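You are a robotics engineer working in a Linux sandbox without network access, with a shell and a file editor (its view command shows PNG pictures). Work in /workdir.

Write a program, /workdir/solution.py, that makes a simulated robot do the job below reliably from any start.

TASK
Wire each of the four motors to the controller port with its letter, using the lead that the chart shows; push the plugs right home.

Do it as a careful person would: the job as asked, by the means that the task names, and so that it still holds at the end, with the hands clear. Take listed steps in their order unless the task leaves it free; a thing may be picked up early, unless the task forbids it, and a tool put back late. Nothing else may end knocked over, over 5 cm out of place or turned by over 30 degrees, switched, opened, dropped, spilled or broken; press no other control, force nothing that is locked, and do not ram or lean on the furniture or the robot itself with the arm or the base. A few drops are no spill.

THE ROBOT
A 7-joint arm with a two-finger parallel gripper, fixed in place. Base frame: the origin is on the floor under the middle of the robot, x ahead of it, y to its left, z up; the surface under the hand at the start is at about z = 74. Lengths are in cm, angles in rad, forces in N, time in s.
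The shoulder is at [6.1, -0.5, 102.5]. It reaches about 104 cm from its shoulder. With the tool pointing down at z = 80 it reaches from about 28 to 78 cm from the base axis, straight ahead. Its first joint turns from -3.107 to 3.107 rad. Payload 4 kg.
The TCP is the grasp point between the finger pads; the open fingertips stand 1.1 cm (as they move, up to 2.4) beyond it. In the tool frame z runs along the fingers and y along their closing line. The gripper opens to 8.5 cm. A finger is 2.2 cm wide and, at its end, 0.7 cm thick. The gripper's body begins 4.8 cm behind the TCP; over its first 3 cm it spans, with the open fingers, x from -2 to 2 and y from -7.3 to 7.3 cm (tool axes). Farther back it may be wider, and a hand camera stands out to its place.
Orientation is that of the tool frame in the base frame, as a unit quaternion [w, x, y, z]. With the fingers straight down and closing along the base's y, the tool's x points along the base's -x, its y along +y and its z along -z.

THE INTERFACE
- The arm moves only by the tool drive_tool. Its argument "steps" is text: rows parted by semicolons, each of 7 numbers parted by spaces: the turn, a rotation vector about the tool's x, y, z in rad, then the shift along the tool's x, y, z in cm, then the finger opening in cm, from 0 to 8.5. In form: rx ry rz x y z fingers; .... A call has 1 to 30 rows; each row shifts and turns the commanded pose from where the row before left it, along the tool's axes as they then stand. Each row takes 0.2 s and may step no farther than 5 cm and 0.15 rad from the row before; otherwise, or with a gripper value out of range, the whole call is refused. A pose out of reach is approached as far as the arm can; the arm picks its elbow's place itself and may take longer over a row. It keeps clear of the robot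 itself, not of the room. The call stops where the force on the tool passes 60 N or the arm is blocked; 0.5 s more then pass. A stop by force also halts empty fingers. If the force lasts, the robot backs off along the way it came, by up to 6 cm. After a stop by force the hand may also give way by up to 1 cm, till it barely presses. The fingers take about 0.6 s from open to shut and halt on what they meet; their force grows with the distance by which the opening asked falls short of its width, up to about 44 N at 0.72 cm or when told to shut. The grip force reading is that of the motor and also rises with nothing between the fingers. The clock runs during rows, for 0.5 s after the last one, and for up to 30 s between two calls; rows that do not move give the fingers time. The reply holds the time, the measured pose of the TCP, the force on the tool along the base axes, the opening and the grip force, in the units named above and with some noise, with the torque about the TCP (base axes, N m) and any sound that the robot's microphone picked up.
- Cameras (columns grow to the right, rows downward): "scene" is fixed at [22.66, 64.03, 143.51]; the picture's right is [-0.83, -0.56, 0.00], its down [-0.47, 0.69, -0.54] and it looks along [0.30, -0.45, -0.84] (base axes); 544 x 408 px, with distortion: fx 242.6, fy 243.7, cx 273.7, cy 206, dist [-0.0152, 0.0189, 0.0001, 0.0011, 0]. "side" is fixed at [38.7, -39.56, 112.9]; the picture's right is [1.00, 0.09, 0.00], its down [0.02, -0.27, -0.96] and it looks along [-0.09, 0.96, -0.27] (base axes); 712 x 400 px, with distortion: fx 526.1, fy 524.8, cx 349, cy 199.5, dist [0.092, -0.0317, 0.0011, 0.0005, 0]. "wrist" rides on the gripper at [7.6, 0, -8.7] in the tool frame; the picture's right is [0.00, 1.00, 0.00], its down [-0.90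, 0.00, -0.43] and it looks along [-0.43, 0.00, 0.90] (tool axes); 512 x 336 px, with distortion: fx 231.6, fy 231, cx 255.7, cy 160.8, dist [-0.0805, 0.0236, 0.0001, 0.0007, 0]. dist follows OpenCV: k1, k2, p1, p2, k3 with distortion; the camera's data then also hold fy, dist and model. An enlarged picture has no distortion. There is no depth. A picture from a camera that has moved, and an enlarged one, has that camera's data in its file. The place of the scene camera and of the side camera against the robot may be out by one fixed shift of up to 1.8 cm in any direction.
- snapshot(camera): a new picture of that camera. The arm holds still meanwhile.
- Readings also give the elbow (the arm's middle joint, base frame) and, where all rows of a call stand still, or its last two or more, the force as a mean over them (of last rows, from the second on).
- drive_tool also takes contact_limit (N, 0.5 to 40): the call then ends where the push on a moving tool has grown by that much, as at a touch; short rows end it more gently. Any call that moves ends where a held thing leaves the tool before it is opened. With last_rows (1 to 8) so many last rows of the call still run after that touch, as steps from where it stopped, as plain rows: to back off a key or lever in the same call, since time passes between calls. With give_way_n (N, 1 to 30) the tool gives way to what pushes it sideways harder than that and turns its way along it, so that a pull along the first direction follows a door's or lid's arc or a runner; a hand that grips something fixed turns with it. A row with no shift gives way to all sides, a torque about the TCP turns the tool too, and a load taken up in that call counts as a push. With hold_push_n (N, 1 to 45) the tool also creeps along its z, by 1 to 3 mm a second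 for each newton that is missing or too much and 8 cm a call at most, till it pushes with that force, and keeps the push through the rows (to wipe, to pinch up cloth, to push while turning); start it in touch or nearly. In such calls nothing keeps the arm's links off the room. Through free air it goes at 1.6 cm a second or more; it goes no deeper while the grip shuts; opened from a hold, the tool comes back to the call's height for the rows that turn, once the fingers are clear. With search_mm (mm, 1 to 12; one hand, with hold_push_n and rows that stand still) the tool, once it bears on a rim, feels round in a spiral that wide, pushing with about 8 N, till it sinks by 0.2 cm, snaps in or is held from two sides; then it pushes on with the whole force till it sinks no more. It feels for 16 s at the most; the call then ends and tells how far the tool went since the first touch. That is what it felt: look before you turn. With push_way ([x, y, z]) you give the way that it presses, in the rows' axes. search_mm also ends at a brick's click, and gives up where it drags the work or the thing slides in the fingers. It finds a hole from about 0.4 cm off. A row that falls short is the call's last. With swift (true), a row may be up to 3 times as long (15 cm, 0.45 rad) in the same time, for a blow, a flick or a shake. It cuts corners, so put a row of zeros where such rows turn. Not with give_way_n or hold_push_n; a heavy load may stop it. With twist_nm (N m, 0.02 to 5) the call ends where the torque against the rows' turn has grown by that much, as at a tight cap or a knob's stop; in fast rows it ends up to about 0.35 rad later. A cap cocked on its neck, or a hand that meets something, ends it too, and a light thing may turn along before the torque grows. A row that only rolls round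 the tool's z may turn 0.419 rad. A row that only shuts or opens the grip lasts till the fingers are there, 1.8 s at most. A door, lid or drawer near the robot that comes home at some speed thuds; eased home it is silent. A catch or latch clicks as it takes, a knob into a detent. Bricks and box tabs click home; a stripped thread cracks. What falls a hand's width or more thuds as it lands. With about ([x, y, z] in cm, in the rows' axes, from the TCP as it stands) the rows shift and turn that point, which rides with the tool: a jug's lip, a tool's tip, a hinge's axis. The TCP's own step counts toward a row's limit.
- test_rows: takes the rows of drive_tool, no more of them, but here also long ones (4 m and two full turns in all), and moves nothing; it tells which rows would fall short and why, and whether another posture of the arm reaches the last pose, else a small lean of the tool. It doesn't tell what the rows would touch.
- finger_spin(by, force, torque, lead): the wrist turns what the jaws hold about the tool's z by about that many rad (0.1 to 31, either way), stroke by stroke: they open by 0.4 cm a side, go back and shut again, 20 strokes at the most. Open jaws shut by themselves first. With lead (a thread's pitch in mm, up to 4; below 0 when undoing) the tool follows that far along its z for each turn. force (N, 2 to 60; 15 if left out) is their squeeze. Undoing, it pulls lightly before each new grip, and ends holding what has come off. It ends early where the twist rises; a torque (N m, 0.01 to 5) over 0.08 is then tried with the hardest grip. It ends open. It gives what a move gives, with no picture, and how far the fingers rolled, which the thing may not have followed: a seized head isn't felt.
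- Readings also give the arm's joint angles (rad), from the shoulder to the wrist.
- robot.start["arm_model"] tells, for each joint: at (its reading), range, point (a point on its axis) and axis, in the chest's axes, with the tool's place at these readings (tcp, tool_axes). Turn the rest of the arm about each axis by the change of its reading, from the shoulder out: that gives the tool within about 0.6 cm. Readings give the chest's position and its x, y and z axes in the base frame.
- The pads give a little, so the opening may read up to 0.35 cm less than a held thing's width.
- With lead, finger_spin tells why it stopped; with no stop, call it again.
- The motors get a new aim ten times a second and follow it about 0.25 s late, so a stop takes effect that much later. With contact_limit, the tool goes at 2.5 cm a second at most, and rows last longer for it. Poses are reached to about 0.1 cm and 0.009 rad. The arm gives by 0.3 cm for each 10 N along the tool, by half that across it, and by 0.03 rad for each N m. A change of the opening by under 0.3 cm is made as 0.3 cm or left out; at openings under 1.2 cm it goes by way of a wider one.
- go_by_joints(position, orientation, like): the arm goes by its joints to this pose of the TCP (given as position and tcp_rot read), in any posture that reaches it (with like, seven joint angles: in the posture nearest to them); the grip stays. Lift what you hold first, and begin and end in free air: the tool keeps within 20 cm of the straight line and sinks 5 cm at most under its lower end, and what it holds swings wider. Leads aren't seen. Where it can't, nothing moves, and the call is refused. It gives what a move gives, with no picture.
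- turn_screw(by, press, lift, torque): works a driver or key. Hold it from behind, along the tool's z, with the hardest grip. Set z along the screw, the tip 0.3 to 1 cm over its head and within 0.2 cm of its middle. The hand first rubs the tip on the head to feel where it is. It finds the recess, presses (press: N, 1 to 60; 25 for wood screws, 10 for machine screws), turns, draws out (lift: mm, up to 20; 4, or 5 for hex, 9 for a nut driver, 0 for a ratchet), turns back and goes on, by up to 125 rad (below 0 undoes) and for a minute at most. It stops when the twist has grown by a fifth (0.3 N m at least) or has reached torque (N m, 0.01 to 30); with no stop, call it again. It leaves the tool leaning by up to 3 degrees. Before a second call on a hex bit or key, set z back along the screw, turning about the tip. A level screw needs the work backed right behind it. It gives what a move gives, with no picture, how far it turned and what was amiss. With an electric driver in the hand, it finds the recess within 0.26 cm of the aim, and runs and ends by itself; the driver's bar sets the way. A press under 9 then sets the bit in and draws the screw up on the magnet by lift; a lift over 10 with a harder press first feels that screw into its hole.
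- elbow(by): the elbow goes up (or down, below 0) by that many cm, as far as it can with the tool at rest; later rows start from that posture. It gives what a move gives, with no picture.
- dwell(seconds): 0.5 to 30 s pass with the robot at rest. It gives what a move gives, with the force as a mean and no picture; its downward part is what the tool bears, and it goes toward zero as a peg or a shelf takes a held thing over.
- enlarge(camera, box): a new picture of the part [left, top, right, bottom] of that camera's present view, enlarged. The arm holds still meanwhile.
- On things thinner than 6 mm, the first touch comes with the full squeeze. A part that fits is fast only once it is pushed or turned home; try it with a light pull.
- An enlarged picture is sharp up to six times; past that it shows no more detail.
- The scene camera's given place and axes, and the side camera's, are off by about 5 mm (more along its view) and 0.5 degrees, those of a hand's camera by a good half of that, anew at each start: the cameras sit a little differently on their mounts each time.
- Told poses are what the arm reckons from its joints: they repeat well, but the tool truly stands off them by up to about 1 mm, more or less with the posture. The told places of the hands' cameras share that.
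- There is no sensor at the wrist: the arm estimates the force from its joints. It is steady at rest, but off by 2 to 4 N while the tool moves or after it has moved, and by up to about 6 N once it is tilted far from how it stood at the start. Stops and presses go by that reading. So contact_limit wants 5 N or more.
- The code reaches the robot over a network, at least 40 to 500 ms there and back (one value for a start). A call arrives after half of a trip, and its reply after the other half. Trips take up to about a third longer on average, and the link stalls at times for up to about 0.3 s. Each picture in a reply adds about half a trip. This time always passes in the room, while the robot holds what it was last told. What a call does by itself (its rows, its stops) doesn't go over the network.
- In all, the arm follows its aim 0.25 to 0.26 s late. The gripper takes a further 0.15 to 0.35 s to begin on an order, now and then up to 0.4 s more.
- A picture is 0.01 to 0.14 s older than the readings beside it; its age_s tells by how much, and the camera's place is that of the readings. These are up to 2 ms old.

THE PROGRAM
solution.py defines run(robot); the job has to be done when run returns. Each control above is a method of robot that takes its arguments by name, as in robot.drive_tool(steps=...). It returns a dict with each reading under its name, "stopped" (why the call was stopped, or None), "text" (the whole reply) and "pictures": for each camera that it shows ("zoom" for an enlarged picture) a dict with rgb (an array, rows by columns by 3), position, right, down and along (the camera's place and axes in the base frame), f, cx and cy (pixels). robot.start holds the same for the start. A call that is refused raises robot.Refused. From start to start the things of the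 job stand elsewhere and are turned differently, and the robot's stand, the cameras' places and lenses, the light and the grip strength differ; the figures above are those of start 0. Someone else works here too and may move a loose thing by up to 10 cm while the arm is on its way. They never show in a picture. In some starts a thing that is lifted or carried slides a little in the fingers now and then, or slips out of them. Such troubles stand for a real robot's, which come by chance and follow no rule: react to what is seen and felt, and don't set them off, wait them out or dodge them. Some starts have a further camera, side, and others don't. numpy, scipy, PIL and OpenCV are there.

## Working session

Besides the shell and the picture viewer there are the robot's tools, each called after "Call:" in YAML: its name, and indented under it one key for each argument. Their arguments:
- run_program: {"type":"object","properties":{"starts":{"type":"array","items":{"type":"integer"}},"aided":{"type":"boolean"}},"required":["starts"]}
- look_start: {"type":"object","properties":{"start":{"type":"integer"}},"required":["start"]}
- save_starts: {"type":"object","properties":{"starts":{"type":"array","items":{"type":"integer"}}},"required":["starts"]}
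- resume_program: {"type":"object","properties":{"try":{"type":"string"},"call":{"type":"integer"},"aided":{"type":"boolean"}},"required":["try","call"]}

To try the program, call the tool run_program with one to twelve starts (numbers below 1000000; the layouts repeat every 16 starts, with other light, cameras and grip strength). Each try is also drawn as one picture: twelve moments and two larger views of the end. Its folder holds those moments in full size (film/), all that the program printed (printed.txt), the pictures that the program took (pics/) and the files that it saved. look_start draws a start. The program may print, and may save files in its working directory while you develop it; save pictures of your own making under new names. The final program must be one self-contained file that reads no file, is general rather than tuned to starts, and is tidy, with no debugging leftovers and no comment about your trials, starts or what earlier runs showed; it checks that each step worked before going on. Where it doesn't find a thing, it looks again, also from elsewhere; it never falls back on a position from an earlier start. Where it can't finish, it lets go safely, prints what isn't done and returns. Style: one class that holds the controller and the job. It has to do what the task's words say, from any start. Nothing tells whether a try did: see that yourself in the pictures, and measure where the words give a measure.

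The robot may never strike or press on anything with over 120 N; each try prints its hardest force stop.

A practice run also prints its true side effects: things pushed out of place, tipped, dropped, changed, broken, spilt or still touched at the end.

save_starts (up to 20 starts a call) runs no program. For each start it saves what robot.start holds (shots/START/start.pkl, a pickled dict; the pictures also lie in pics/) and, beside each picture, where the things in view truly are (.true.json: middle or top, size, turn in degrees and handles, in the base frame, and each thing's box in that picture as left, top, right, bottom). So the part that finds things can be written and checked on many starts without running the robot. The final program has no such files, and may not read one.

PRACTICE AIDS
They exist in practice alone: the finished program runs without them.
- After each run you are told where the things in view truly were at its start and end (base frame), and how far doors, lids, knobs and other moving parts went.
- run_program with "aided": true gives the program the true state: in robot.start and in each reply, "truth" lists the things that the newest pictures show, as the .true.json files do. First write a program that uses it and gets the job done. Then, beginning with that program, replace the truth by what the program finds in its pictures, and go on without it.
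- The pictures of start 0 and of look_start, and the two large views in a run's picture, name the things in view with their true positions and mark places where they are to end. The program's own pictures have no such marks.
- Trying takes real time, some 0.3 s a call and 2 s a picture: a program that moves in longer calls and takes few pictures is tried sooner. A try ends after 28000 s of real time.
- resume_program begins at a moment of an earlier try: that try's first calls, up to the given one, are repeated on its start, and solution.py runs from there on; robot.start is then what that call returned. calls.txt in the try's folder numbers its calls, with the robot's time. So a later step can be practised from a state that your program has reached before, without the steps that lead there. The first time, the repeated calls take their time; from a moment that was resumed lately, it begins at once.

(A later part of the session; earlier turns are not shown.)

View /workdir/v/scene.png

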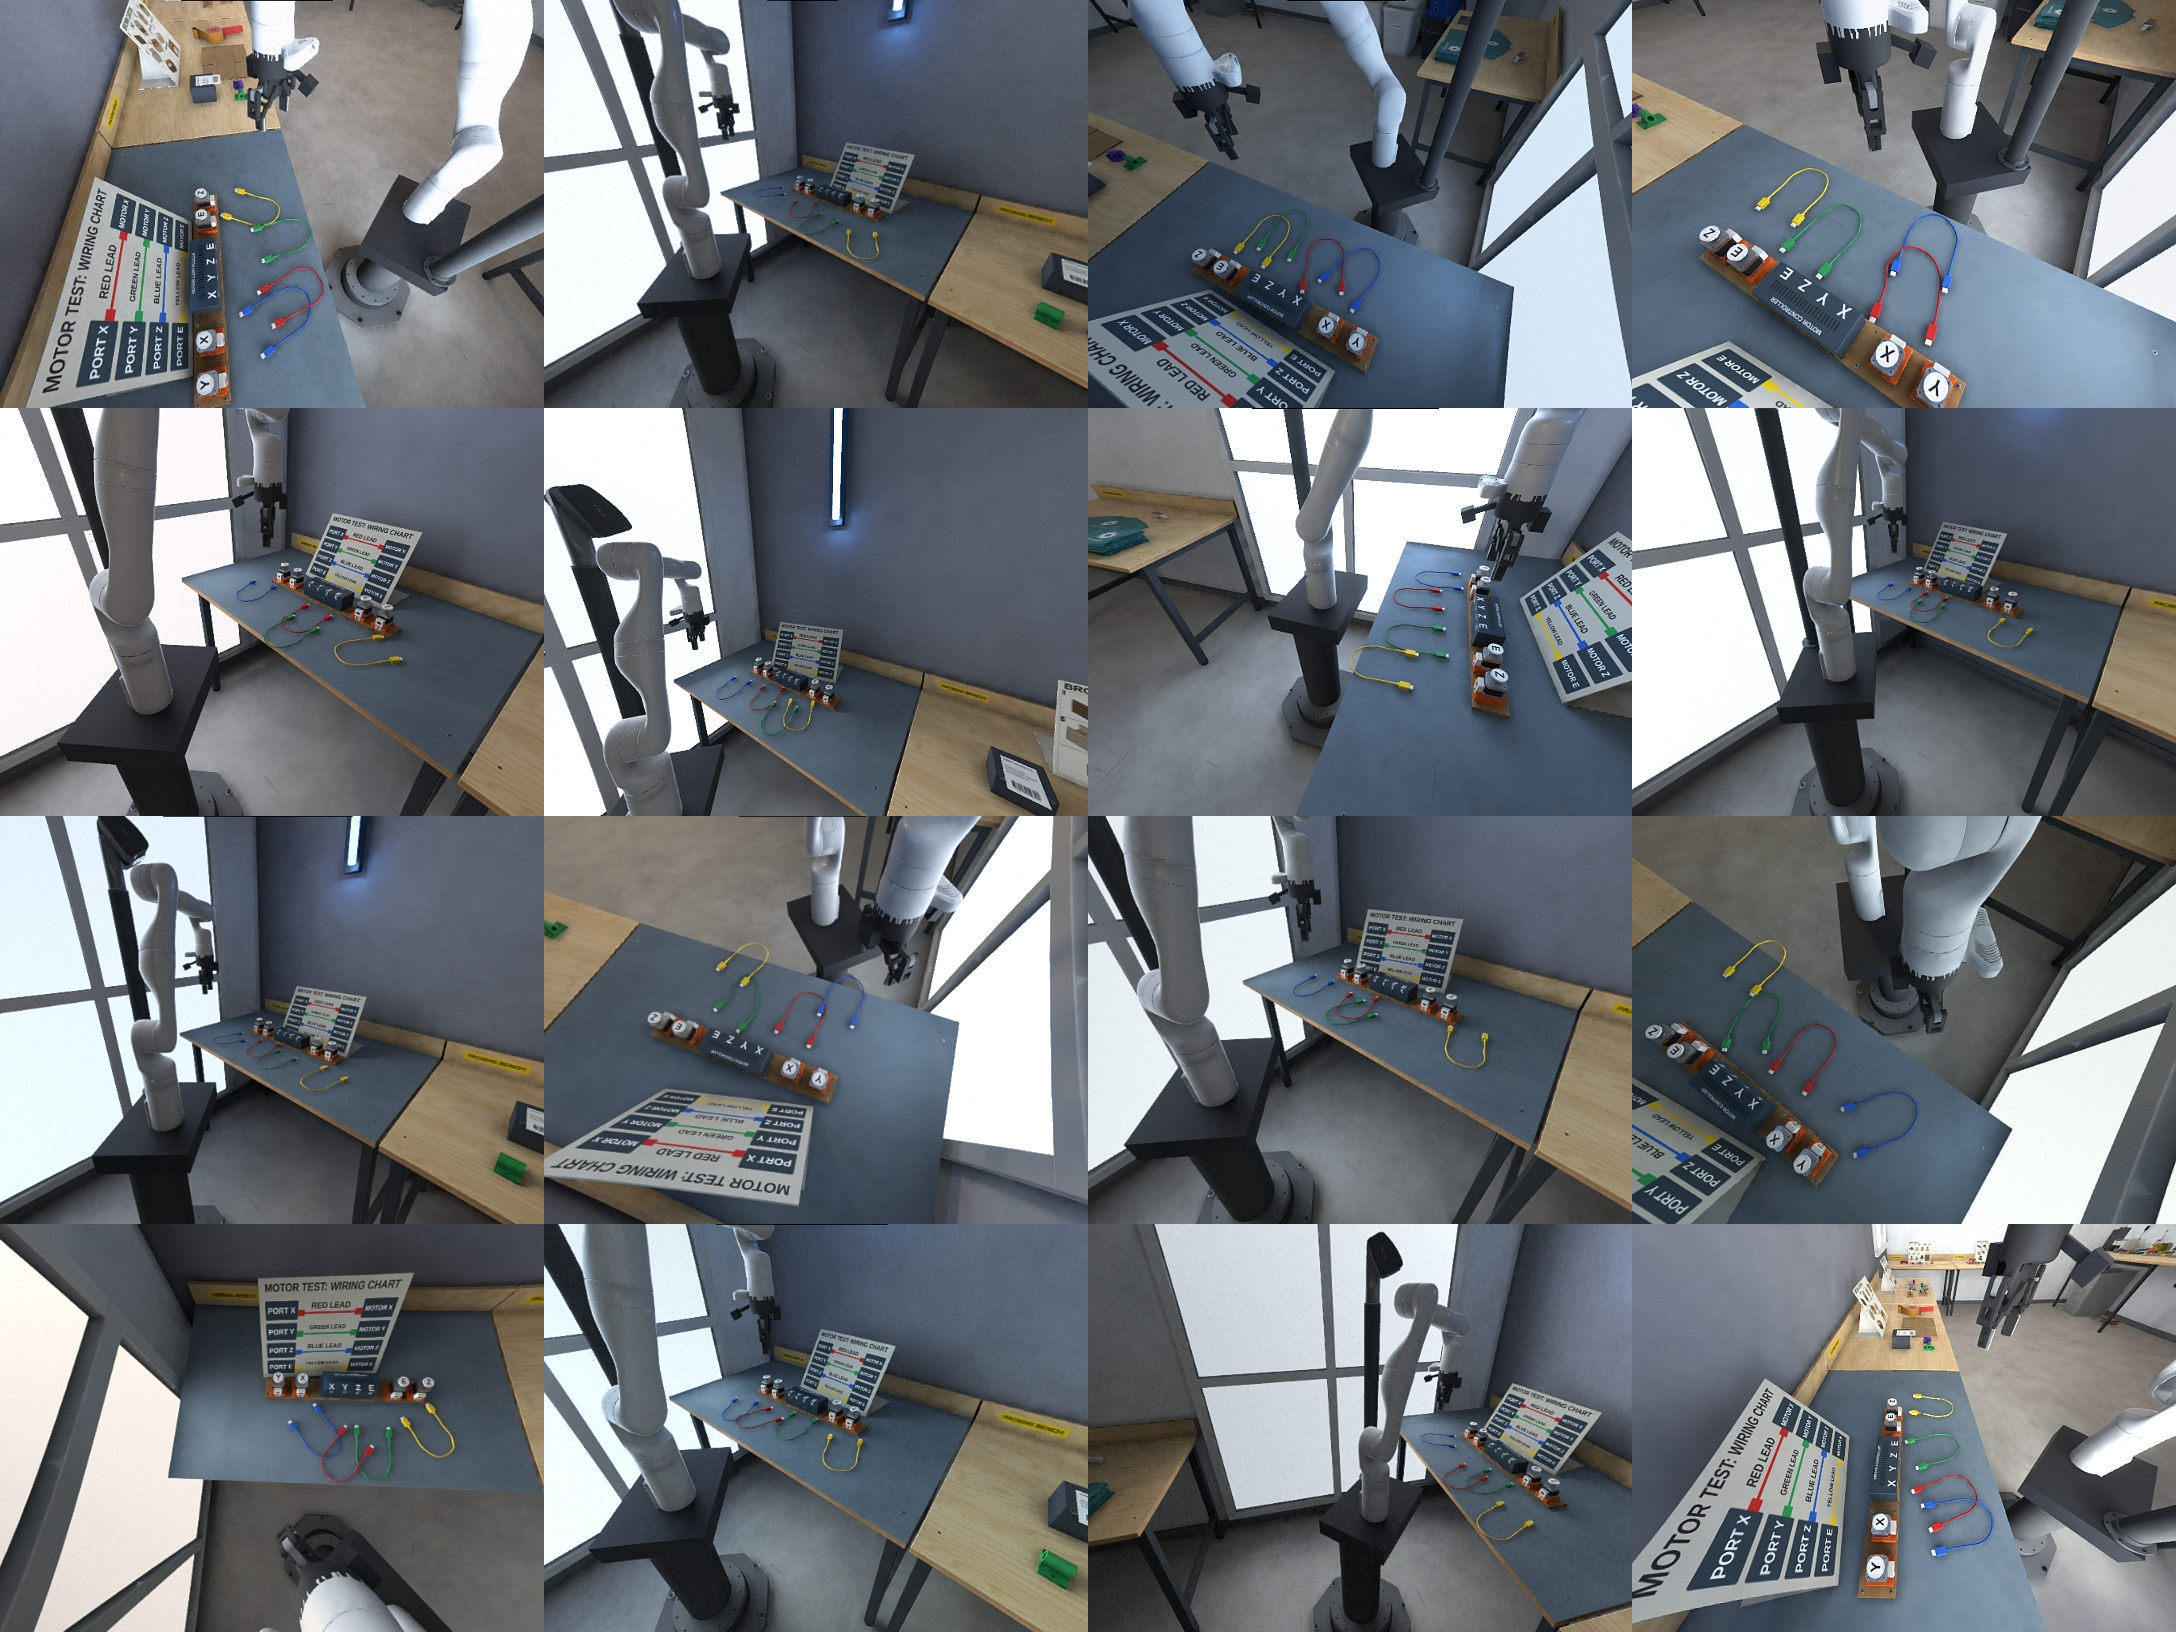

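View /workdir/v/wrist.png

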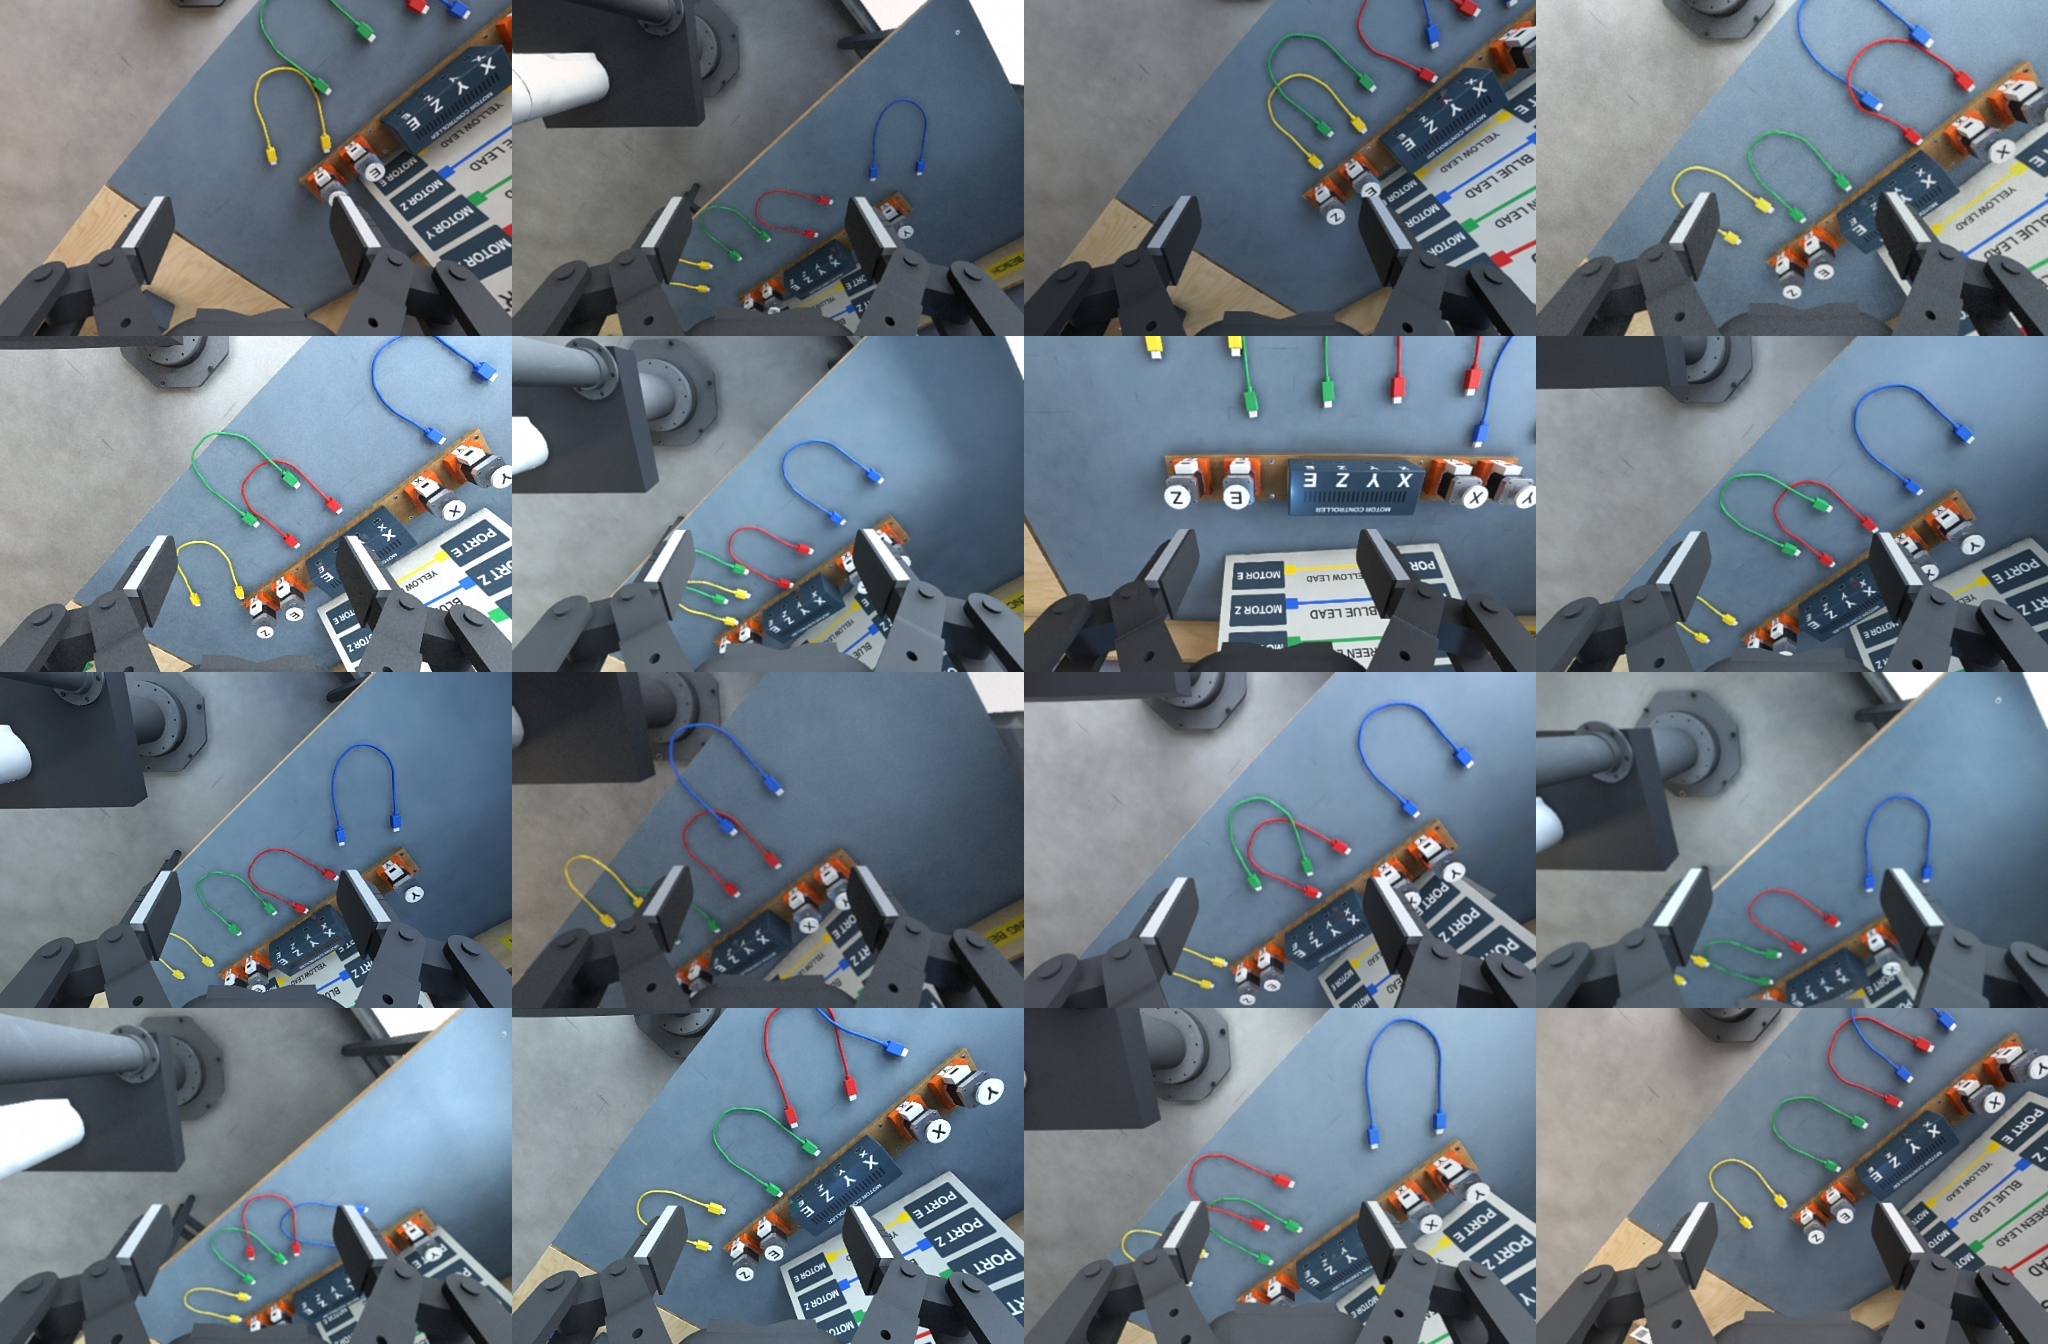

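View /workdir/v/side.png

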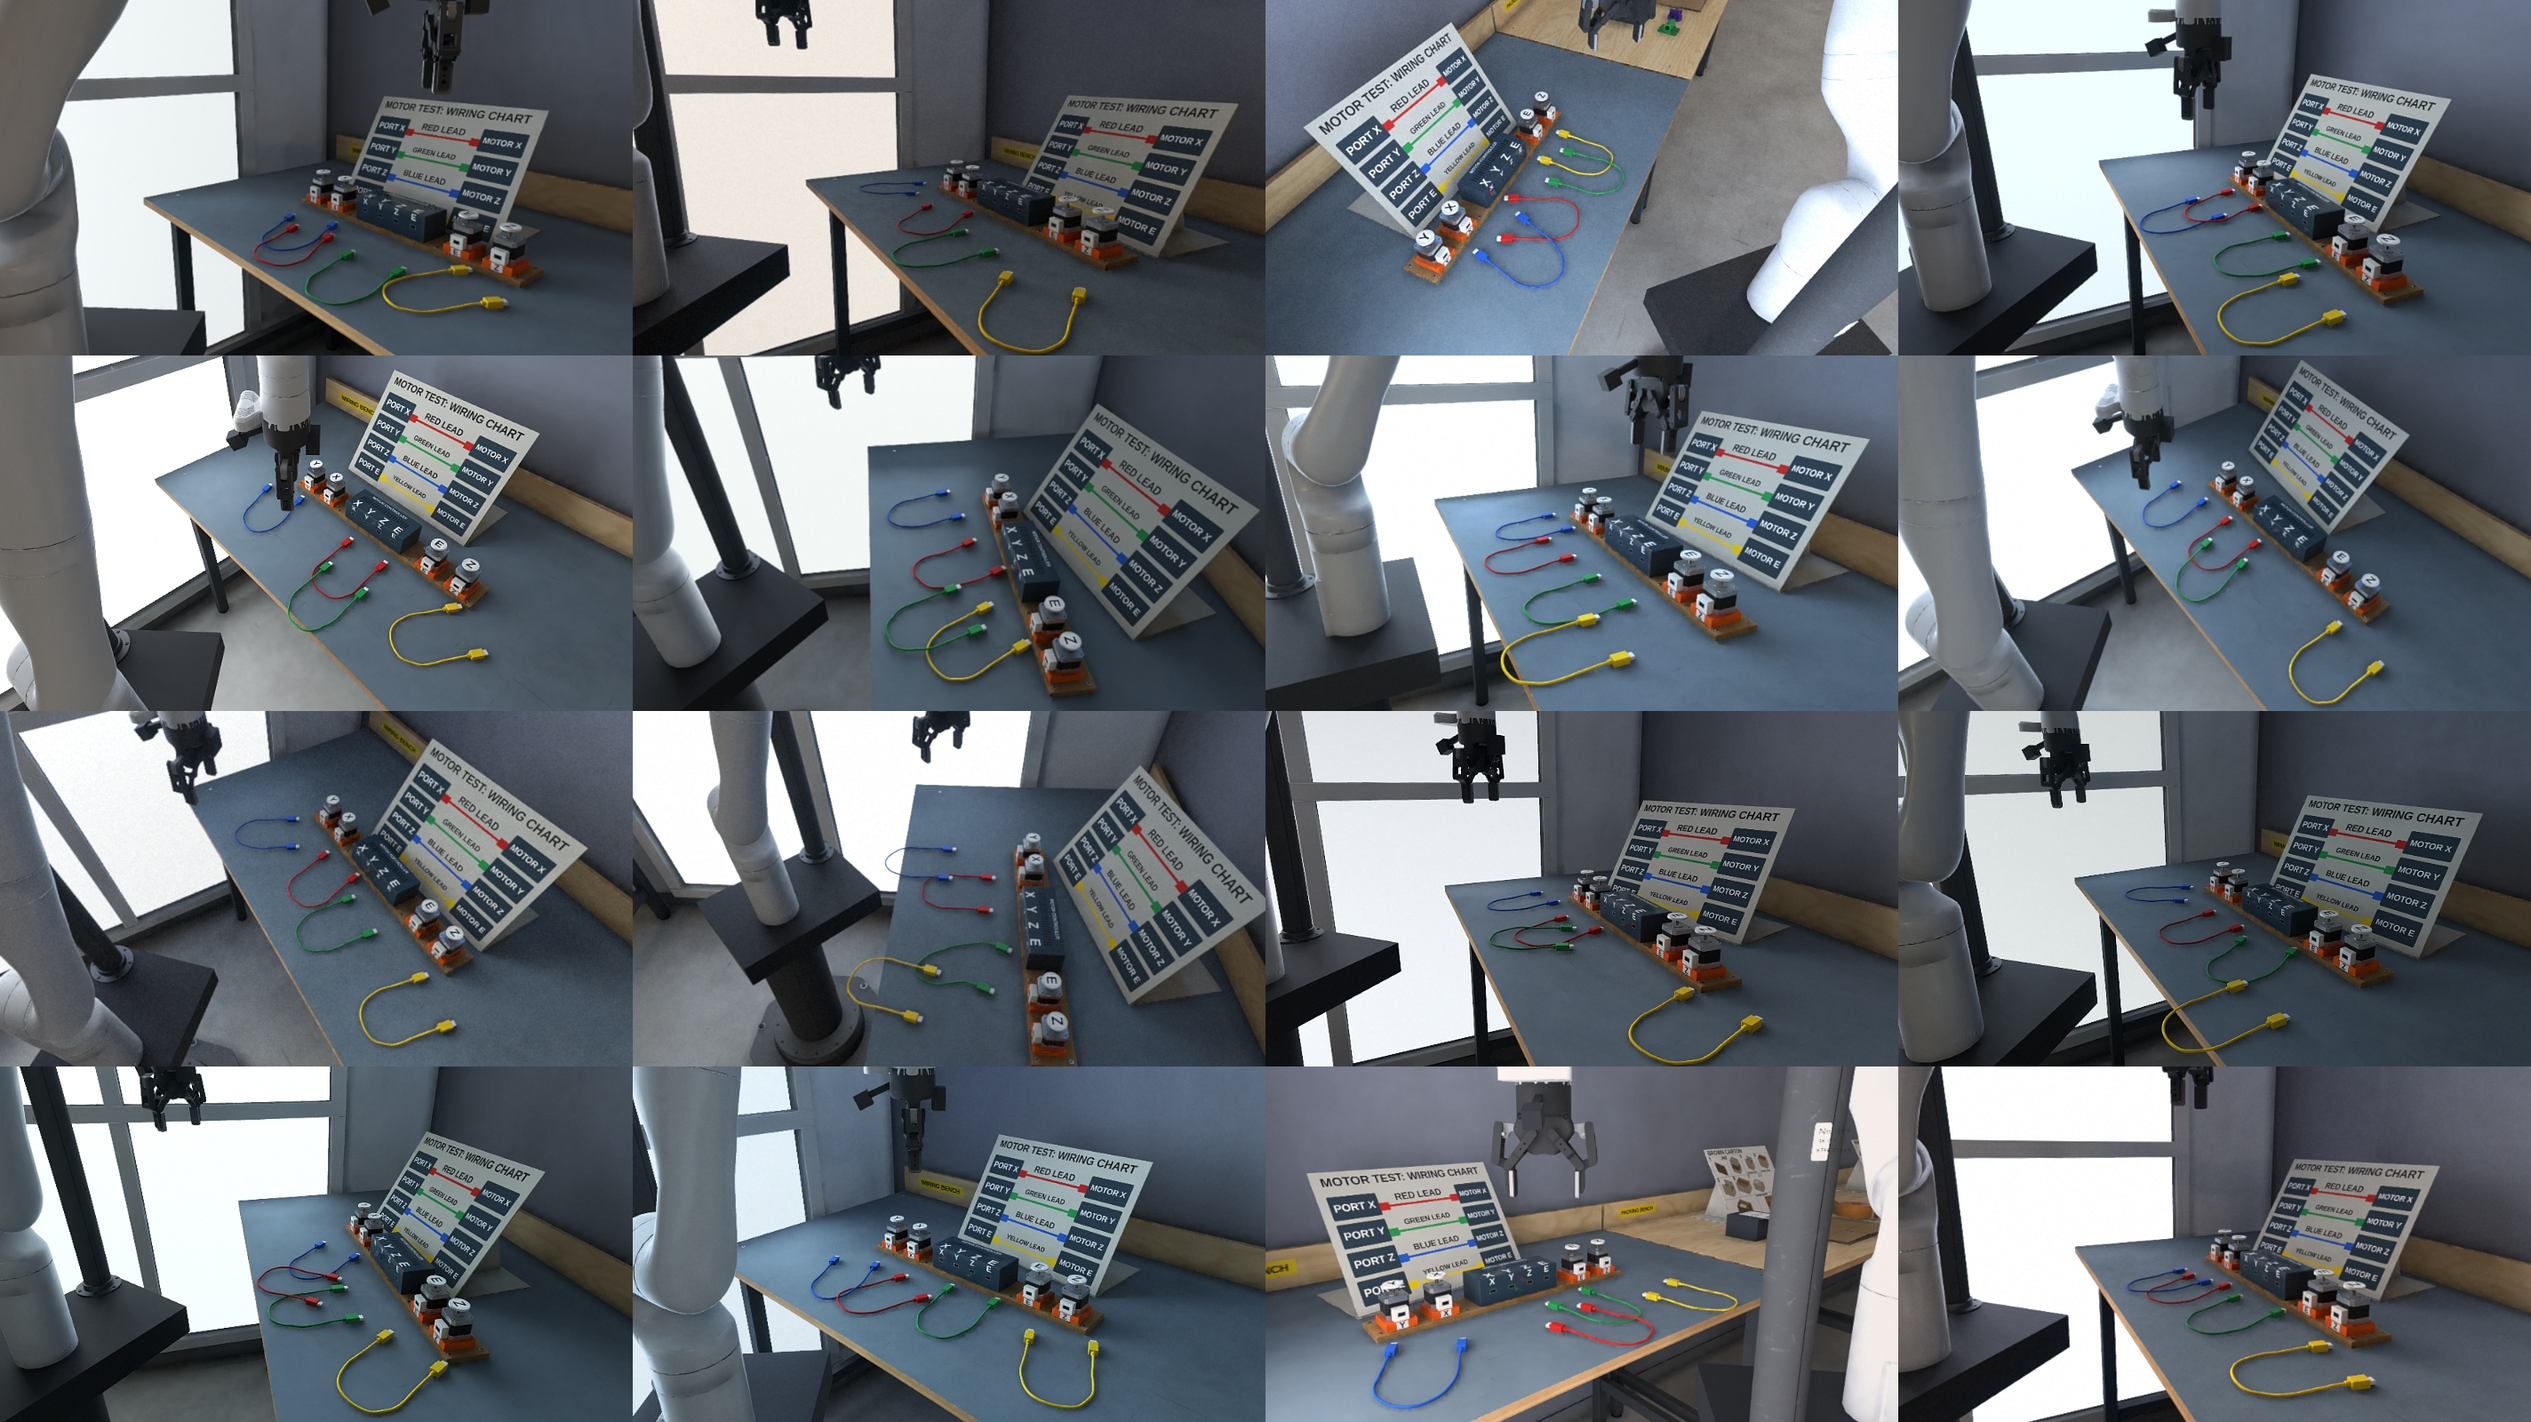

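```bash
cd /workdir; python3 -c "
import json,glob
for s in range(16):
    seen={}
    for f in glob.glob(f'shots/{s}/pics/*.true.json'):
        for t in json.load(open(f))['things']:
            seen[(t['name'],tuple(t.get('centre',t.get('top',[]))))]=t
    print(s)
    for k,t in sorted(seen.items()):
        if 'lead' in k[0]: continue
        print('   ',k,t.get('yaw'),t.get('tilt'),t.get('size'),t.get('foot_top_z'))
" | head -170
```

```text
0
    ('blue plug', (23.8, 61.8, 74.6)) -22.0 90 [1.6, 1.2, 4.2] [74.0, 75.2]
    ('blue plug', (34.0, 57.5, 74.6)) -23.0 90 [1.6, 1.2, 4.2] [74.0, 75.2]
    ('green plug', (37.6, 42.4, 74.6)) -35.0 90 [1.6, 1.2, 4.2] [74.0, 75.2]
    ('green plug', (46.6, 36.1, 74.6)) -35.0 90 [1.6, 1.2, 4.2] [74.0, 75.2]
    ('red plug', (25.3, 55.0, 74.6)) -28.0 90 [1.6, 1.2, 4.2] [74.0, 75.2]
    ('red plug', (33.4, 50.4, 74.6)) -24.0 90 [1.6, 1.2, 4.2] [74.0, 75.2]
    ('yellow plug', (57.5, 38.2, 74.6)) -76.0 90 [1.6, 1.2, 4.2] [74.0, 75.2]
    ('yellow plug', (60.2, 27.6, 74.6)) -76.0 90 [1.6, 1.2, 4.2] [74.0, 75.2]
1
    ('blue plug', (25.6, 71.4, 74.6)) -82.0 90 [1.6, 1.2, 4.2] [74.0, 75.2]
    ('blue plug', (27.1, 60.5, 74.6)) -82.0 90 [1.6, 1.2, 4.2] [74.0, 75.2]
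    ('green plug', (46.3, 35.2, 74.6)) -48.0 90 [1.6, 1.2, 4.2] [74.0, 75.2]
    ('green plug', (53.7, 27.1, 74.6)) -48.0 90 [1.6, 1.2, 4.2] [74.0, 75.2]
    ('red plug', (34.8, 50.0, 74.6)) -14.0 90 [1.6, 1.2, 4.2] [74.0, 75.2]
    ('red plug', (45.5, 47.4, 74.6)) -14.0 90 [1.6, 1.2, 4.2] [74.0, 75.2]
    ('yellow plug', (58.0, 18.0, 74.6)) -11.0 90 [1.6, 1.2, 4.2] [74.0, 75.2]
    ('yellow plug', (68.8, 15.9, 74.6)) -11.0 90 [1.6, 1.2, 4.2] [74.0, 75.2]
2
    ('blue plug', (35.2, 50.9, 74.6)) -57.0 90 [1.6, 1.2, 4.2] [74.0, 75.2]
    ('blue plug', (41.6, 40.0, 74.6)) -63.0 89 [1.6, 1.2, 4.2] [74.0, 75.3]
    ('green plug', (49.4, 30.0, 74.6)) -39.0 90 [1.6, 1.2, 4.2] [74.0, 75.2]
    ('green plug', (58.0, 23.1, 74.6)) -39.0 90 [1.6, 1.2, 4.2] [74.0, 75.2]
    ('red plug', (37.5, 44.9, 74.6)) -20.0 90 [1.6, 1.2, 4.2] [74.0, 75.2]
    ('red plug', (47.9, 40.6, 74.6)) -22.0 90 [1.6, 1.2, 4.2] [74.0, 75.2]
    ('yellow plug', (57.1, 29.7, 74.6)) -45.0 90 [1.6, 1.2, 4.2] [74.0, 75.2]
    ('yellow plug', (64.9, 21.9, 74.6)) -45.0 90 [1.6, 1.2, 4.2] [74.0, 75.2]
3
    ('blue plug', (25.7, 47.0, 74.6)) -33.0 90 [1.6, 1.2, 4.2] [74.0, 75.2]
    ('blue plug', (34.9, 41.0, 74.6)) -33.0 90 [1.6, 1.2, 4.2] [74.0, 75.2]
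    ('green plug', (49.5, 37.9, 74.6)) -48.0 90 [1.6, 1.2, 4.2] [74.0, 75.2]
    ('green plug', (56.9, 29.8, 74.6)) -48.0 90 [1.6, 1.2, 4.2] [74.0, 75.2]
    ('red plug', (31.7, 55.2, 74.6)) -35.0 90 [1.6, 1.2, 4.2] [74.0, 75.2]
    ('red plug', (40.7, 48.9, 74.6)) -35.0 90 [1.6, 1.2, 4.2] [74.0, 75.2]
    ('yellow plug', (54.7, 23.5, 74.6)) -41.0 90 [1.6, 1.2, 4.2] [74.0, 75.2]
    ('yellow plug', (63.0, 16.3, 74.6)) -41.0 90 [1.6, 1.2, 4.2] [74.0, 75.2]
4
    ('blue plug', (20.2, 68.9, 74.6)) -26.0 90 [1.6, 1.2, 4.2] [74.0, 75.2]
    ('blue plug', (30.1, 64.0, 74.6)) -26.0 90 [1.6, 1.2, 4.2] [74.0, 75.2]
    ('green plug', (38.1, 40.0, 74.6)) -42.0 89 [1.6, 1.2, 4.2] [74.0, 75.3]
    ('green plug', (46.3, 32.7, 74.6)) -41.0 90 [1.6, 1.2, 4.2] [74.0, 75.2]
    ('red plug', (43.3, 48.4, 74.6)) -42.0 90 [1.6, 1.2, 4.2] [74.0, 75.2]
    ('red plug', (51.4, 41.0, 74.6)) -42.0 90 [1.6, 1.2, 4.2] [74.0, 75.2]
    ('yellow plug', (66.1, 30.1, 74.6)) -76.0 90 [1.6, 1.2, 4.2] [74.0, 75.2]
    ('yellow plug', (68.8, 19.5, 74.6)) -76.0 90 [1.6, 1.2, 4.2] [74.0, 75.2]
5
    ('blue plug', (12.8, 65.7, 74.6)) -34.0 90 [1.6, 1.2, 4.2] [74.0, 75.2]
    ('blue plug', (21.9, 59.6, 74.6)) -34.0 90 [1.6, 1.2, 4.2] [74.0, 75.2]
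    ('green plug', (35.5, 39.1, 74.6)) -28.0 90 [1.6, 1.2, 4.2] [74.0, 75.2]
    ('green plug', (45.4, 33.5, 74.6)) -27.0 90 [1.6, 1.2, 4.2] [74.0, 75.2]
    ('red plug', (29.8, 53.4, 74.6)) -20.0 90 [1.6, 1.2, 4.2] [74.0, 75.2]
    ('red plug', (40.1, 49.6, 74.6)) -20.0 90 [1.6, 1.2, 4.2] [74.0, 75.2]
    ('yellow plug', (43.6, 39.1, 74.6)) -21.0 90 [1.6, 1.2, 4.2] [74.0, 75.2]
    ('yellow plug', (54.0, 35.5, 74.6)) -20.0 90 [1.6, 1.2, 4.2] [74.0, 75.2]
6
    ('blue plug', (50.9, 33.1, 74.6)) -85.0 90 [1.6, 1.2, 4.2] [74.0, 75.2]
    ('blue plug', (51.8, 22.1, 74.6)) -85.0 90 [1.6, 1.2, 4.2] [74.0, 75.2]
    ('green plug', (46.4, -3.0, 74.6)) -83.0 90 [1.6, 1.2, 4.2] [74.0, 75.2]
    ('green plug', (47.7, -13.9, 74.6)) -83.0 90 [1.6, 1.2, 4.2] [74.0, 75.2]
    ('red plug', (44.1, 18.1, 74.6)) -83.0 90 [1.6, 1.2, 4.2] [74.0, 75.2]
    ('red plug', (45.6, 7.2, 74.6)) -83.0 90 [1.6, 1.2, 4.2] [74.0, 75.2]
    ('wiring chart', (84.2, 1.3, 87.3)) -87.0 0 [42.0, 19.3, 26.5] [74.0, 100.5]
    ('yellow plug', (39.6, -15.7, 74.6)) -90.0 90 [1.6, 1.2, 4.2] [74.0, 75.2]
    ('yellow plug', (39.7, -26.7, 74.6)) -90.0 90 [1.6, 1.2, 4.2] [74.0, 75.2]
7
    ('blue plug', (22.6, 65.7, 74.6)) -34.0 90 [1.6, 1.2, 4.2] [74.0, 75.2]
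    ('blue plug', (31.7, 59.6, 74.6)) -34.0 90 [1.6, 1.2, 4.2] [74.0, 75.2]
    ('green plug', (35.3, 44.2, 74.6)) -28.0 88 [1.6, 1.2, 4.2] [74.0, 75.3]
    ('green plug', (44.9, 38.8, 74.6)) -29.0 90 [1.6, 1.2, 4.2] [74.0, 75.2]
    ('red plug', (39.3, 53.2, 74.6)) -41.0 90 [1.6, 1.2, 4.2] [74.0, 75.2]
    ('red plug', (47.6, 46.0, 74.6)) -41.0 90 [1.6, 1.2, 4.2] [74.0, 75.2]
    ('yellow plug', (66.3, 24.6, 74.6)) -47.0 90 [1.6, 1.2, 4.2] [74.0, 75.2]
    ('yellow plug', (73.8, 16.5, 74.6)) -47.0 90 [1.6, 1.2, 4.2] [74.0, 75.2]
8
    ('blue plug', (19.5, 71.9, 74.6)) -74.0 90 [1.6, 1.2, 4.2] [74.0, 75.2]
    ('blue plug', (22.5, 61.3, 74.6)) -74.0 90 [1.6, 1.2, 4.2] [74.0, 75.2]
    ('green plug', (41.2, 47.8, 74.6)) -51.0 90 [1.6, 1.2, 4.2] [74.0, 75.2]
    ('green plug', (48.1, 39.3, 74.6)) -51.0 90 [1.6, 1.2, 4.2] [74.0, 75.2]
    ('red plug', (31.7, 60.4, 74.6)) -31.0 90 [1.6, 1.2, 4.2] [74.0, 75.2]
    ('red plug', (41.2, 54.8, 74.6)) -31.0 90 [1.6, 1.2, 4.2] [74.0, 75.2]
    ('yellow plug', (60.7, 31.3, 74.6)) -56.0 90 [1.6, 1.2, 4.2] [74.0, 75.2]
    ('yellow plug', (66.8, 22.1, 74.6)) -56.0 90 [1.6, 1.2, 4.2] [74.0, 75.2]
9
    ('blue plug', (16.7, 44.1, 74.6)) -47.0 90 [1.6, 1.2, 4.2] [74.0, 75.2]
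    ('blue plug', (24.2, 36.0, 74.6)) -47.0 90 [1.6, 1.2, 4.2] [74.0, 75.2]
    ('green plug', (48.9, 30.9, 74.6)) -66.0 90 [1.6, 1.2, 4.2] [74.0, 75.2]
    ('green plug', (53.3, 20.8, 74.6)) -66.0 90 [1.6, 1.2, 4.2] [74.0, 75.2]
    ('red plug', (31.4, 44.1, 74.6)) -49.0 90 [1.6, 1.2, 4.2] [74.0, 75.2]
    ('red plug', (38.5, 35.8, 74.6)) -49.0 90 [1.6, 1.2, 4.2] [74.0, 75.2]
    ('yellow plug', (42.9, 15.5, 74.6)) -60.0 90 [1.6, 1.2, 4.2] [74.0, 75.2]
    ('yellow plug', (48.4, 6.0, 74.6)) -60.0 90 [1.6, 1.2, 4.2] [74.0, 75.2]
10
    ('blue plug', (25.1, 65.2, 74.6)) -38.0 90 [1.6, 1.2, 4.2] [74.0, 75.2]
    ('blue plug', (33.7, 58.4, 74.6)) -38.0 90 [1.6, 1.2, 4.2] [74.0, 75.2]
    ('green plug', (45.4, 41.4, 74.6)) -71.0 90 [1.6, 1.2, 4.2] [74.0, 75.2]
    ('green plug', (49.1, 31.1, 74.6)) -65.0 90 [1.6, 1.2, 4.2] [74.0, 75.2]
    ('red plug', (41.2, 47.1, 74.6)) -31.0 90 [1.6, 1.2, 4.2] [74.0, 75.2]
    ('red plug', (51.7, 42.5, 74.6)) -26.0 90 [1.6, 1.2, 4.2] [74.0, 75.2]
    ('yellow plug', (74.4, 20.9, 74.6)) -27.0 90 [1.6, 1.2, 4.2] [74.0, 75.2]
    ('yellow plug', (84.2, 15.9, 74.6)) -27.0 90 [1.6, 1.2, 4.2] [74.0, 75.2]
11
    ('blue plug', (16.2, 71.2, 74.6)) -79.0 90 [1.6, 1.2, 4.2] [74.0, 75.2]
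    ('blue plug', (18.3, 60.4, 74.6)) -79.0 90 [1.6, 1.2, 4.2] [74.0, 75.2]
    ('green plug', (39.2, 41.2, 74.6)) -12.0 90 [1.6, 1.2, 4.2] [74.0, 75.2]
    ('green plug', (49.9, 38.9, 74.6)) -12.0 90 [1.6, 1.2, 4.2] [74.0, 75.2]
    ('red plug', (28.2, 54.1, 74.6)) -39.0 90 [1.6, 1.2, 4.2] [74.0, 75.2]
    ('red plug', (36.8, 47.2, 74.6)) -39.0 90 [1.6, 1.2, 4.2] [74.0, 75.2]
    ('yellow plug', (42.3, 23.8, 74.6)) -43.0 90 [1.6, 1.2, 4.2] [74.0, 75.2]
    ('yellow plug', (50.4, 16.3, 74.6)) -43.0 90 [1.6, 1.2, 4.2] [74.0, 75.2]
12
    ('blue plug', (25.1, 60.1, 74.6)) -7.0 90 [1.6, 1.2, 4.2] [74.0, 75.2]
    ('blue plug', (36.0, 58.7, 74.6)) -7.0 90 [1.6, 1.2, 4.2] [74.0, 75.2]
    ('green plug', (39.9, 43.7, 74.6)) -47.0 90 [1.6, 1.2, 4.2] [74.0, 75.2]
    ('green plug', (47.4, 35.7, 74.6)) -47.0 90 [1.6, 1.2, 4.2] [74.0, 75.2]
    ('red plug', (36.5, 47.3, 74.6)) -82.0 90 [1.6, 1.2, 4.2] [74.0, 75.2]
    ('red plug', (37.9, 36.3, 74.6)) -83.0 88 [1.6, 1.2, 4.2] [74.0, 75.3]
    ('yellow plug', (54.8, 34.1, 74.6)) -15.0 90 [1.6, 1.2, 4.2] [74.0, 75.2]
    ('yellow plug', (65.5, 31.3, 74.6)) -15.0 90 [1.6, 1.2, 4.2] [74.0, 75.2]
13
    ('blue plug', (12.0, 56.6, 74.6)) -15.0 90 [1.6, 1.2, 4.2] [74.0, 75.2]
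    ('blue plug', (22.1, 52.9, 74.6)) -17.0 90 [1.6, 1.2, 4.2] [74.0, 75.2]
    ('green plug', (38.6, 40.8, 74.6)) -36.0 90 [1.6, 1.2, 4.2] [74.0, 75.2]
    ('green plug', (47.5, 34.3, 74.6)) -36.0 90 [1.6, 1.2, 4.2] [74.0, 75.2]
    ('red plug', (28.1, 46.7, 74.6)) -70.0 90 [1.6, 1.2, 4.2] [74.0, 75.2]
    ('red plug', (32.9, 37.2, 74.6)) -70.0 90 [1.6, 1.2, 4.2] [74.0, 75.2]
    ('yellow plug', (52.1, 22.5, 74.6)) -21.0 90 [1.6, 1.2, 4.2] [74.0, 75.2]
    ('yellow plug', (62.3, 18.5, 74.6)) -21.0 90 [1.6, 1.2, 4.2] [74.0, 75.2]
14
    ('blue plug', (14.9, 70.5, 74.6)) -76.0 90 [1.6, 1.2, 4.2] [74.0, 75.2]
    ('blue plug', (17.6, 59.8, 74.6)) -76.0 90 [1.6, 1.2, 4.2] [74.0, 75.2]
    ('green plug', (36.2, 46.9, 74.6)) -33.0 90 [1.6, 1.2, 4.2] [74.0, 75.2]
    ('green plug', (45.4, 40.9, 74.6)) -33.0 90 [1.6, 1.2, 4.2] [74.0, 75.2]
    ('red plug', (26.0, 45.0, 74.6)) -24.0 90 [1.6, 1.2, 4.2] [74.0, 75.2]
    ('red plug', (35.9, 40.3, 74.6)) -25.0 90 [1.6, 1.2, 4.2] [74.0, 75.2]
    ('yellow plug', (43.6, 26.8, 74.6)) -29.0 90 [1.6, 1.2, 4.2] [74.0, 75.2]
    ('yellow plug', (53.2, 21.6, 74.6)) -29.0 90 [1.6, 1.2, 4.2] [74.0, 75.2]
15
    ('blue plug', (23.7, 54.3, 74.6)) -34.0 90 [1.6, 1.2, 4.2] [74.0, 75.2]
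    ('blue plug', (32.8, 48.2, 74.6)) -34.0 90 [1.6, 1.2, 4.2] [74.0, 75.2]
    ('green plug', (42.3, 40.5, 74.6)) -25.0 90 [1.6, 1.2, 4.2] [74.0, 75.2]
    ('green plug', (52.2, 35.8, 74.6)) -25.0 90 [1.6, 1.2, 4.2] [74.0, 75.2]
    ('red plug', (27.7, 50.9, 74.6)) -21.0 90 [1.6, 1.2, 4.2] [74.0, 75.2]
    ('red plug', (37.9, 47.0, 74.6)) -21.0 90 [1.6, 1.2, 4.2] [74.0, 75.2]
    ('yellow plug', (61.5, 24.3, 74.6)) -54.0 90 [1.6, 1.2, 4.2] [74.0, 75.2]
    ('yellow plug', (67.9, 15.4, 74.6)) -54.0 90 [1.6, 1.2, 4.2] [74.0, 75.2]
```

Call:
look_start:
  start: 6

```text
clock: 0.0
position: [53.42, -9.95, 101.54]
tcp_rot: [0.0, 0.0, 1.0, 0.0]
force: [0.0, 0.0, 0.0]
torque: [0.0, 0.0, 0.0]
width: 8.52
gripper_force: 0.2
joint angles: [0.239, 0.501, 0.733, 1.403, -0.335, 1.363, -2.642]
elbow: [26.2, 4.21, 139.19]
chest position: [-0.0, 0.01, 102.48]
chest axes: [[1.0, 0.0, 0.0], [0.0, 1.0, 0.0], [0.0, 0.0, 1.0]]
pictures: runs/002_start6/pics/000_scene.png, runs/002_start6/pics/000_wrist.png, runs/002_start6/pics/000_side.png
```

```bash
cd /workdir; cat > lib0.py <<'E'
import numpy as np, cv2, pickle
from scipy.spatial.transform import Rotation as Rot
def q2R(q): return Rot.from_quat([q[1],q[2],q[3],q[0]]).as_matrix()
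def R2q(R):
    x,y,z,w=Rot.from_matrix(R).as_quat(); return [w,x,y,z]
def tool_R(yaw,pitch=0.0):
    R0=np.diag([-1.,1,-1])
    return Rot.from_euler('z',yaw).as_matrix()@Rot.from_euler('y',-pitch).as_matrix()@R0
class Arm:
    def __init__(s,robot):
        s.r=robot; s.last=robot.start; s.w=8.5; s.sync()
    def sync(s):
        s.p=np.array(s.last['position'],float); s.R=q2R(s.last['tcp_rot'])
    def rows(s,p,R,w,step=4.0,turn=0.14):
        p=np.array(p,float); rv=Rot.from_matrix(s.R.T@R).as_rotvec()
        n=int(max(1,np.ceil(np.linalg.norm(p-s.p)/step),np.ceil(np.linalg.norm(rv)/turn)))
        out=[]; Rc=s.R.copy(); dR=Rot.from_rotvec(rv/n).as_matrix()
        for i in range(n):
            d=Rc.T@(p-s.p)/n; out.append([*(rv/n),*d,w]); Rc=Rc@dR
        return out
    def go(s,p,R=None,w=None,step=4.0,**kw):
        R=s.R if R is None else R
        s.w=s.w if w is None else w
        rows=s.rows(p,R,s.w,step)
        for i in range(0,len(rows),30):
            s.last=s.r.drive_tool(steps='; '.join(' '.join('%.5f'%v for v in r) for r in rows[i:i+30]),**kw)
            if s.last['stopped']: break
        print('go',np.round(p,2),'->',s.last['position'],s.last['tcp_rot'],s.last['force'],s.last['width'],s.last['stopped'],list(s.last.get('pictures',{})))
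        if s.last['stopped']: s.sync()
        else: s.p=np.array(p,float); s.R=R
        return s.last
E
cat lib0.py > solution.py; cat >> solution.py <<'E'
def run(robot):
    a=Arm(robot)
    print(robot.start.get('truth'))
    r=a.go([48,0,100],tool_R(0,0.0))
    print(r['text']); print(r.keys())
    r=robot.snapshot(camera='wrist'); print(r['text'])
    r=robot.enlarge(camera='wrist',box=[0,0,512,336]); print(r['text']); print({k:(v if k!='rgb' else v.shape) for k,v in r['pictures']['zoom'].items()})
    a.go([50,0,85],tool_R(0,0.6))
    robot.snapshot(camera='wrist')
    r=robot.enlarge(camera='wrist',box=[130,40,386,208]);print({k:(v if k!='rgb' else v.shape) for k,v in r['pictures']['zoom'].items()})
    a.go([50,-16,85],tool_R(0,0.6))
    robot.snapshot(camera='wrist')
    r=robot.enlarge(camera='wrist',box=[130,40,386,208])
    a.go([47,-3,82],tool_R(0,0.0))
    robot.snapshot(camera='wrist')
    r=robot.enlarge(camera='wrist',box=[192,70,320,190]);print({k:(v if k!='rgb' else v.shape) for k,v in r['pictures']['zoom'].items()})
    r=robot.enlarge(camera='side',box=[250,50,550,300])
    r=robot.enlarge(camera='scene',box=[250,50,450,300])
    print(r['text'])
E
```

```text
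(no output)
```

Call:
run_program:
  starts: [6]
  aided: true

```text
start 6: the program ran to its end; ended at 13 s after 14 calls; force stops 0; side effects: none; picture: runs/003_start6/film.png
truly, at the start (base frame, cm): blue lead middle [41.4, 26.8, 74.3]; blue plug middle [50.9, 33.1, 74.6], turned -85.0 degrees; blue plug middle [51.8, 22.1, 74.6], turned -85.0 degrees; red lead middle [35.0, 11.3, 74.3]; red plug middle [44.1, 18.1, 74.6], turned -83.0 degrees; red plug middle [45.6, 7.2, 74.6], turned -83.0 degrees; green lead middle [37.1, -9.3, 74.3]; green plug middle [46.4, -3.0, 74.6], turned -83.0 degrees; green plug middle [47.7, -13.9, 74.6], turned -83.0 degrees; yellow lead middle [29.8, -21.3, 74.3]; yellow plug middle [39.6, -15.7, 74.6], turned -90.0 degrees; yellow plug middle [39.7, -26.7, 74.6], turned -90.0 degrees; wiring chart middle [84.2, 1.3, 87.3], turned -87.0 degrees
truly, at the end (base frame, cm): blue lead middle [41.4, 26.8, 74.3]; blue plug middle [50.9, 33.1, 74.6], turned -85.0 degrees; blue plug middle [51.8, 22.1, 74.6], turned -85.0 degrees; red lead middle [35.0, 11.3, 74.3]; red plug middle [44.1, 18.1, 74.6], turned -83.0 degrees; red plug middle [45.6, 7.2, 74.6], turned -83.0 degrees; green lead middle [37.1, -9.3, 74.3]; green plug middle [46.4, -3.0, 74.6], turned -83.0 degrees; green plug middle [47.7, -13.9, 74.6], turned -83.0 degrees; yellow lead middle [29.8, -21.3, 74.3]; yellow plug middle [39.6, -15.7, 74.6], turned -90.0 degrees; yellow plug middle [39.7, -26.7, 74.6], turned -90.0 degrees; wiring chart middle [84.2, 1.3, 87.3], turned -87.0 degrees
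{'name': 'yellow lead', 'centre': [29.8, -21.3, 74.3], 'corners': [[25.4, -17.7, 74.2], [25.1, -25.2, 74.2], [37.7, -26.7, 74.6], [37.6, -15.7, 74.6]], 'top_z': 74.6}, {'name': 'yellow plug', 'centre': [39.6, -15.7, 74.6], 'size': [1.6, 1.2, 4.2], 'yaw': -90.0, 'tilt': 90, 'foot_top_z': [74.0, 75.2]}, {'name': 'yellow plug', 'centre': [39.7, -26.7, 74.6], 'size': [1.6, 1.2, 4.2], 'yaw': -90.0, 'tilt': 90, 'foot_top_z': [74.0, 75.2]}, {'name': 'wiring chart', 'centre': [84.2, 1.3, 87.3], 'size': [42.0, 19.3, 26.5], 'yaw': -87.0, 'tilt': 0, 'foot_top_z': [74.0, 100.5]}]
go [ 48   0 100] -> [47.97, 0.02, 100.04] [0.002, 0.0, 1.0, -0.001] [0.2, -1.9, -1.5] 8.52 None []
clock: 1.3
position: [47.97, 0.02, 100.04]
tcp_rot: [0.002, 0.0, 1.0, -0.001]
force: [0.2, -1.9, -1.5]
torque: [0.38, 0.12, 0.03]
width: 8.52
gripper_force: 0.1
joint angles: [0.538, 0.353, 0.742, 1.663, -0.25, 1.22, -2.883]
elbow: [19.22, 7.01, 141.81]
joints allow a turn about the tool's z of: [1.047, -6.283]
chest position: [-0.0, 0.01, 102.48]
chest axes: [[1.0, 0.0, 0.0], [0.0, 1.0, 0.0], [0.0, 0.0, 1.0]]
dict_keys(['stopped', 'text', 'clock', 'position', 'tcp_rot', 'force', 'torque', 'width', 'gripper_force', 'joint angles', 'elbow', "joints allow a turn about the tool's z of", 'chest position', 'chest axes', 'truth', 'pictures'])
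taken
0.92 times; it has an f, cx and cy of its own
{'position': array([ 40.28,   0.16, 108.68]), 'right': array([ 3.0e-04,  1.0e+00, -1.6e-03]), 'down': array([9.026e-01, 5.000e-04, 4.304e-01]), 'along': array([ 0.4304, -0.0016, -0.9026]), 'f': 213.3, 'cx': 256.3, 'cy': 159.3, 'age_s': 0.102, 'rgb': (333, 512, 3)}
go [50  0 85] -> [49.97, -0.05, 84.98] [0.296, 0.001, 0.955, 0.001] [-0.4, -2.9, -0.2] 8.52 None []
{'position': array([38.71,  0.1 , 87.79]), 'right': array([1.e-04, 1.e+00, 8.e-04]), 'down': array([ 5.019e-01, -8.000e-04,  8.649e-01]), 'along': array([ 8.649e-01,  3.000e-04, -5.020e-01]), 'f': 440.4, 'cx': 251.7, 'cy': 240.3, 'age_s': 0.117, 'rgb': (333, 512, 3)}
go [ 50 -16  85] -> [49.97, -15.98, 84.98] [0.296, 0.0, 0.955, 0.001] [1.2, -1.9, -3.3] 8.52 None []
go [47 -3 82] -> [47.01, -3.04, 81.92] [0.002, 0.001, 1.0, -0.002] [-0.8, -1.0, -1.5] 8.52 None []
{'position': array([39.31, -2.87, 90.53]), 'right': array([ 0.0011,  1.    , -0.0048]), 'down': array([0.901 , 0.0012, 0.4339]), 'along': array([ 0.4339, -0.0048, -0.901 ]), 'f': 630.2, 'cx': 255.3, 'cy': 252.3, 'age_s': 0.104, 'rgb': (333, 512, 3)}
1.64 times; it has an f, cx and cy of its own
```

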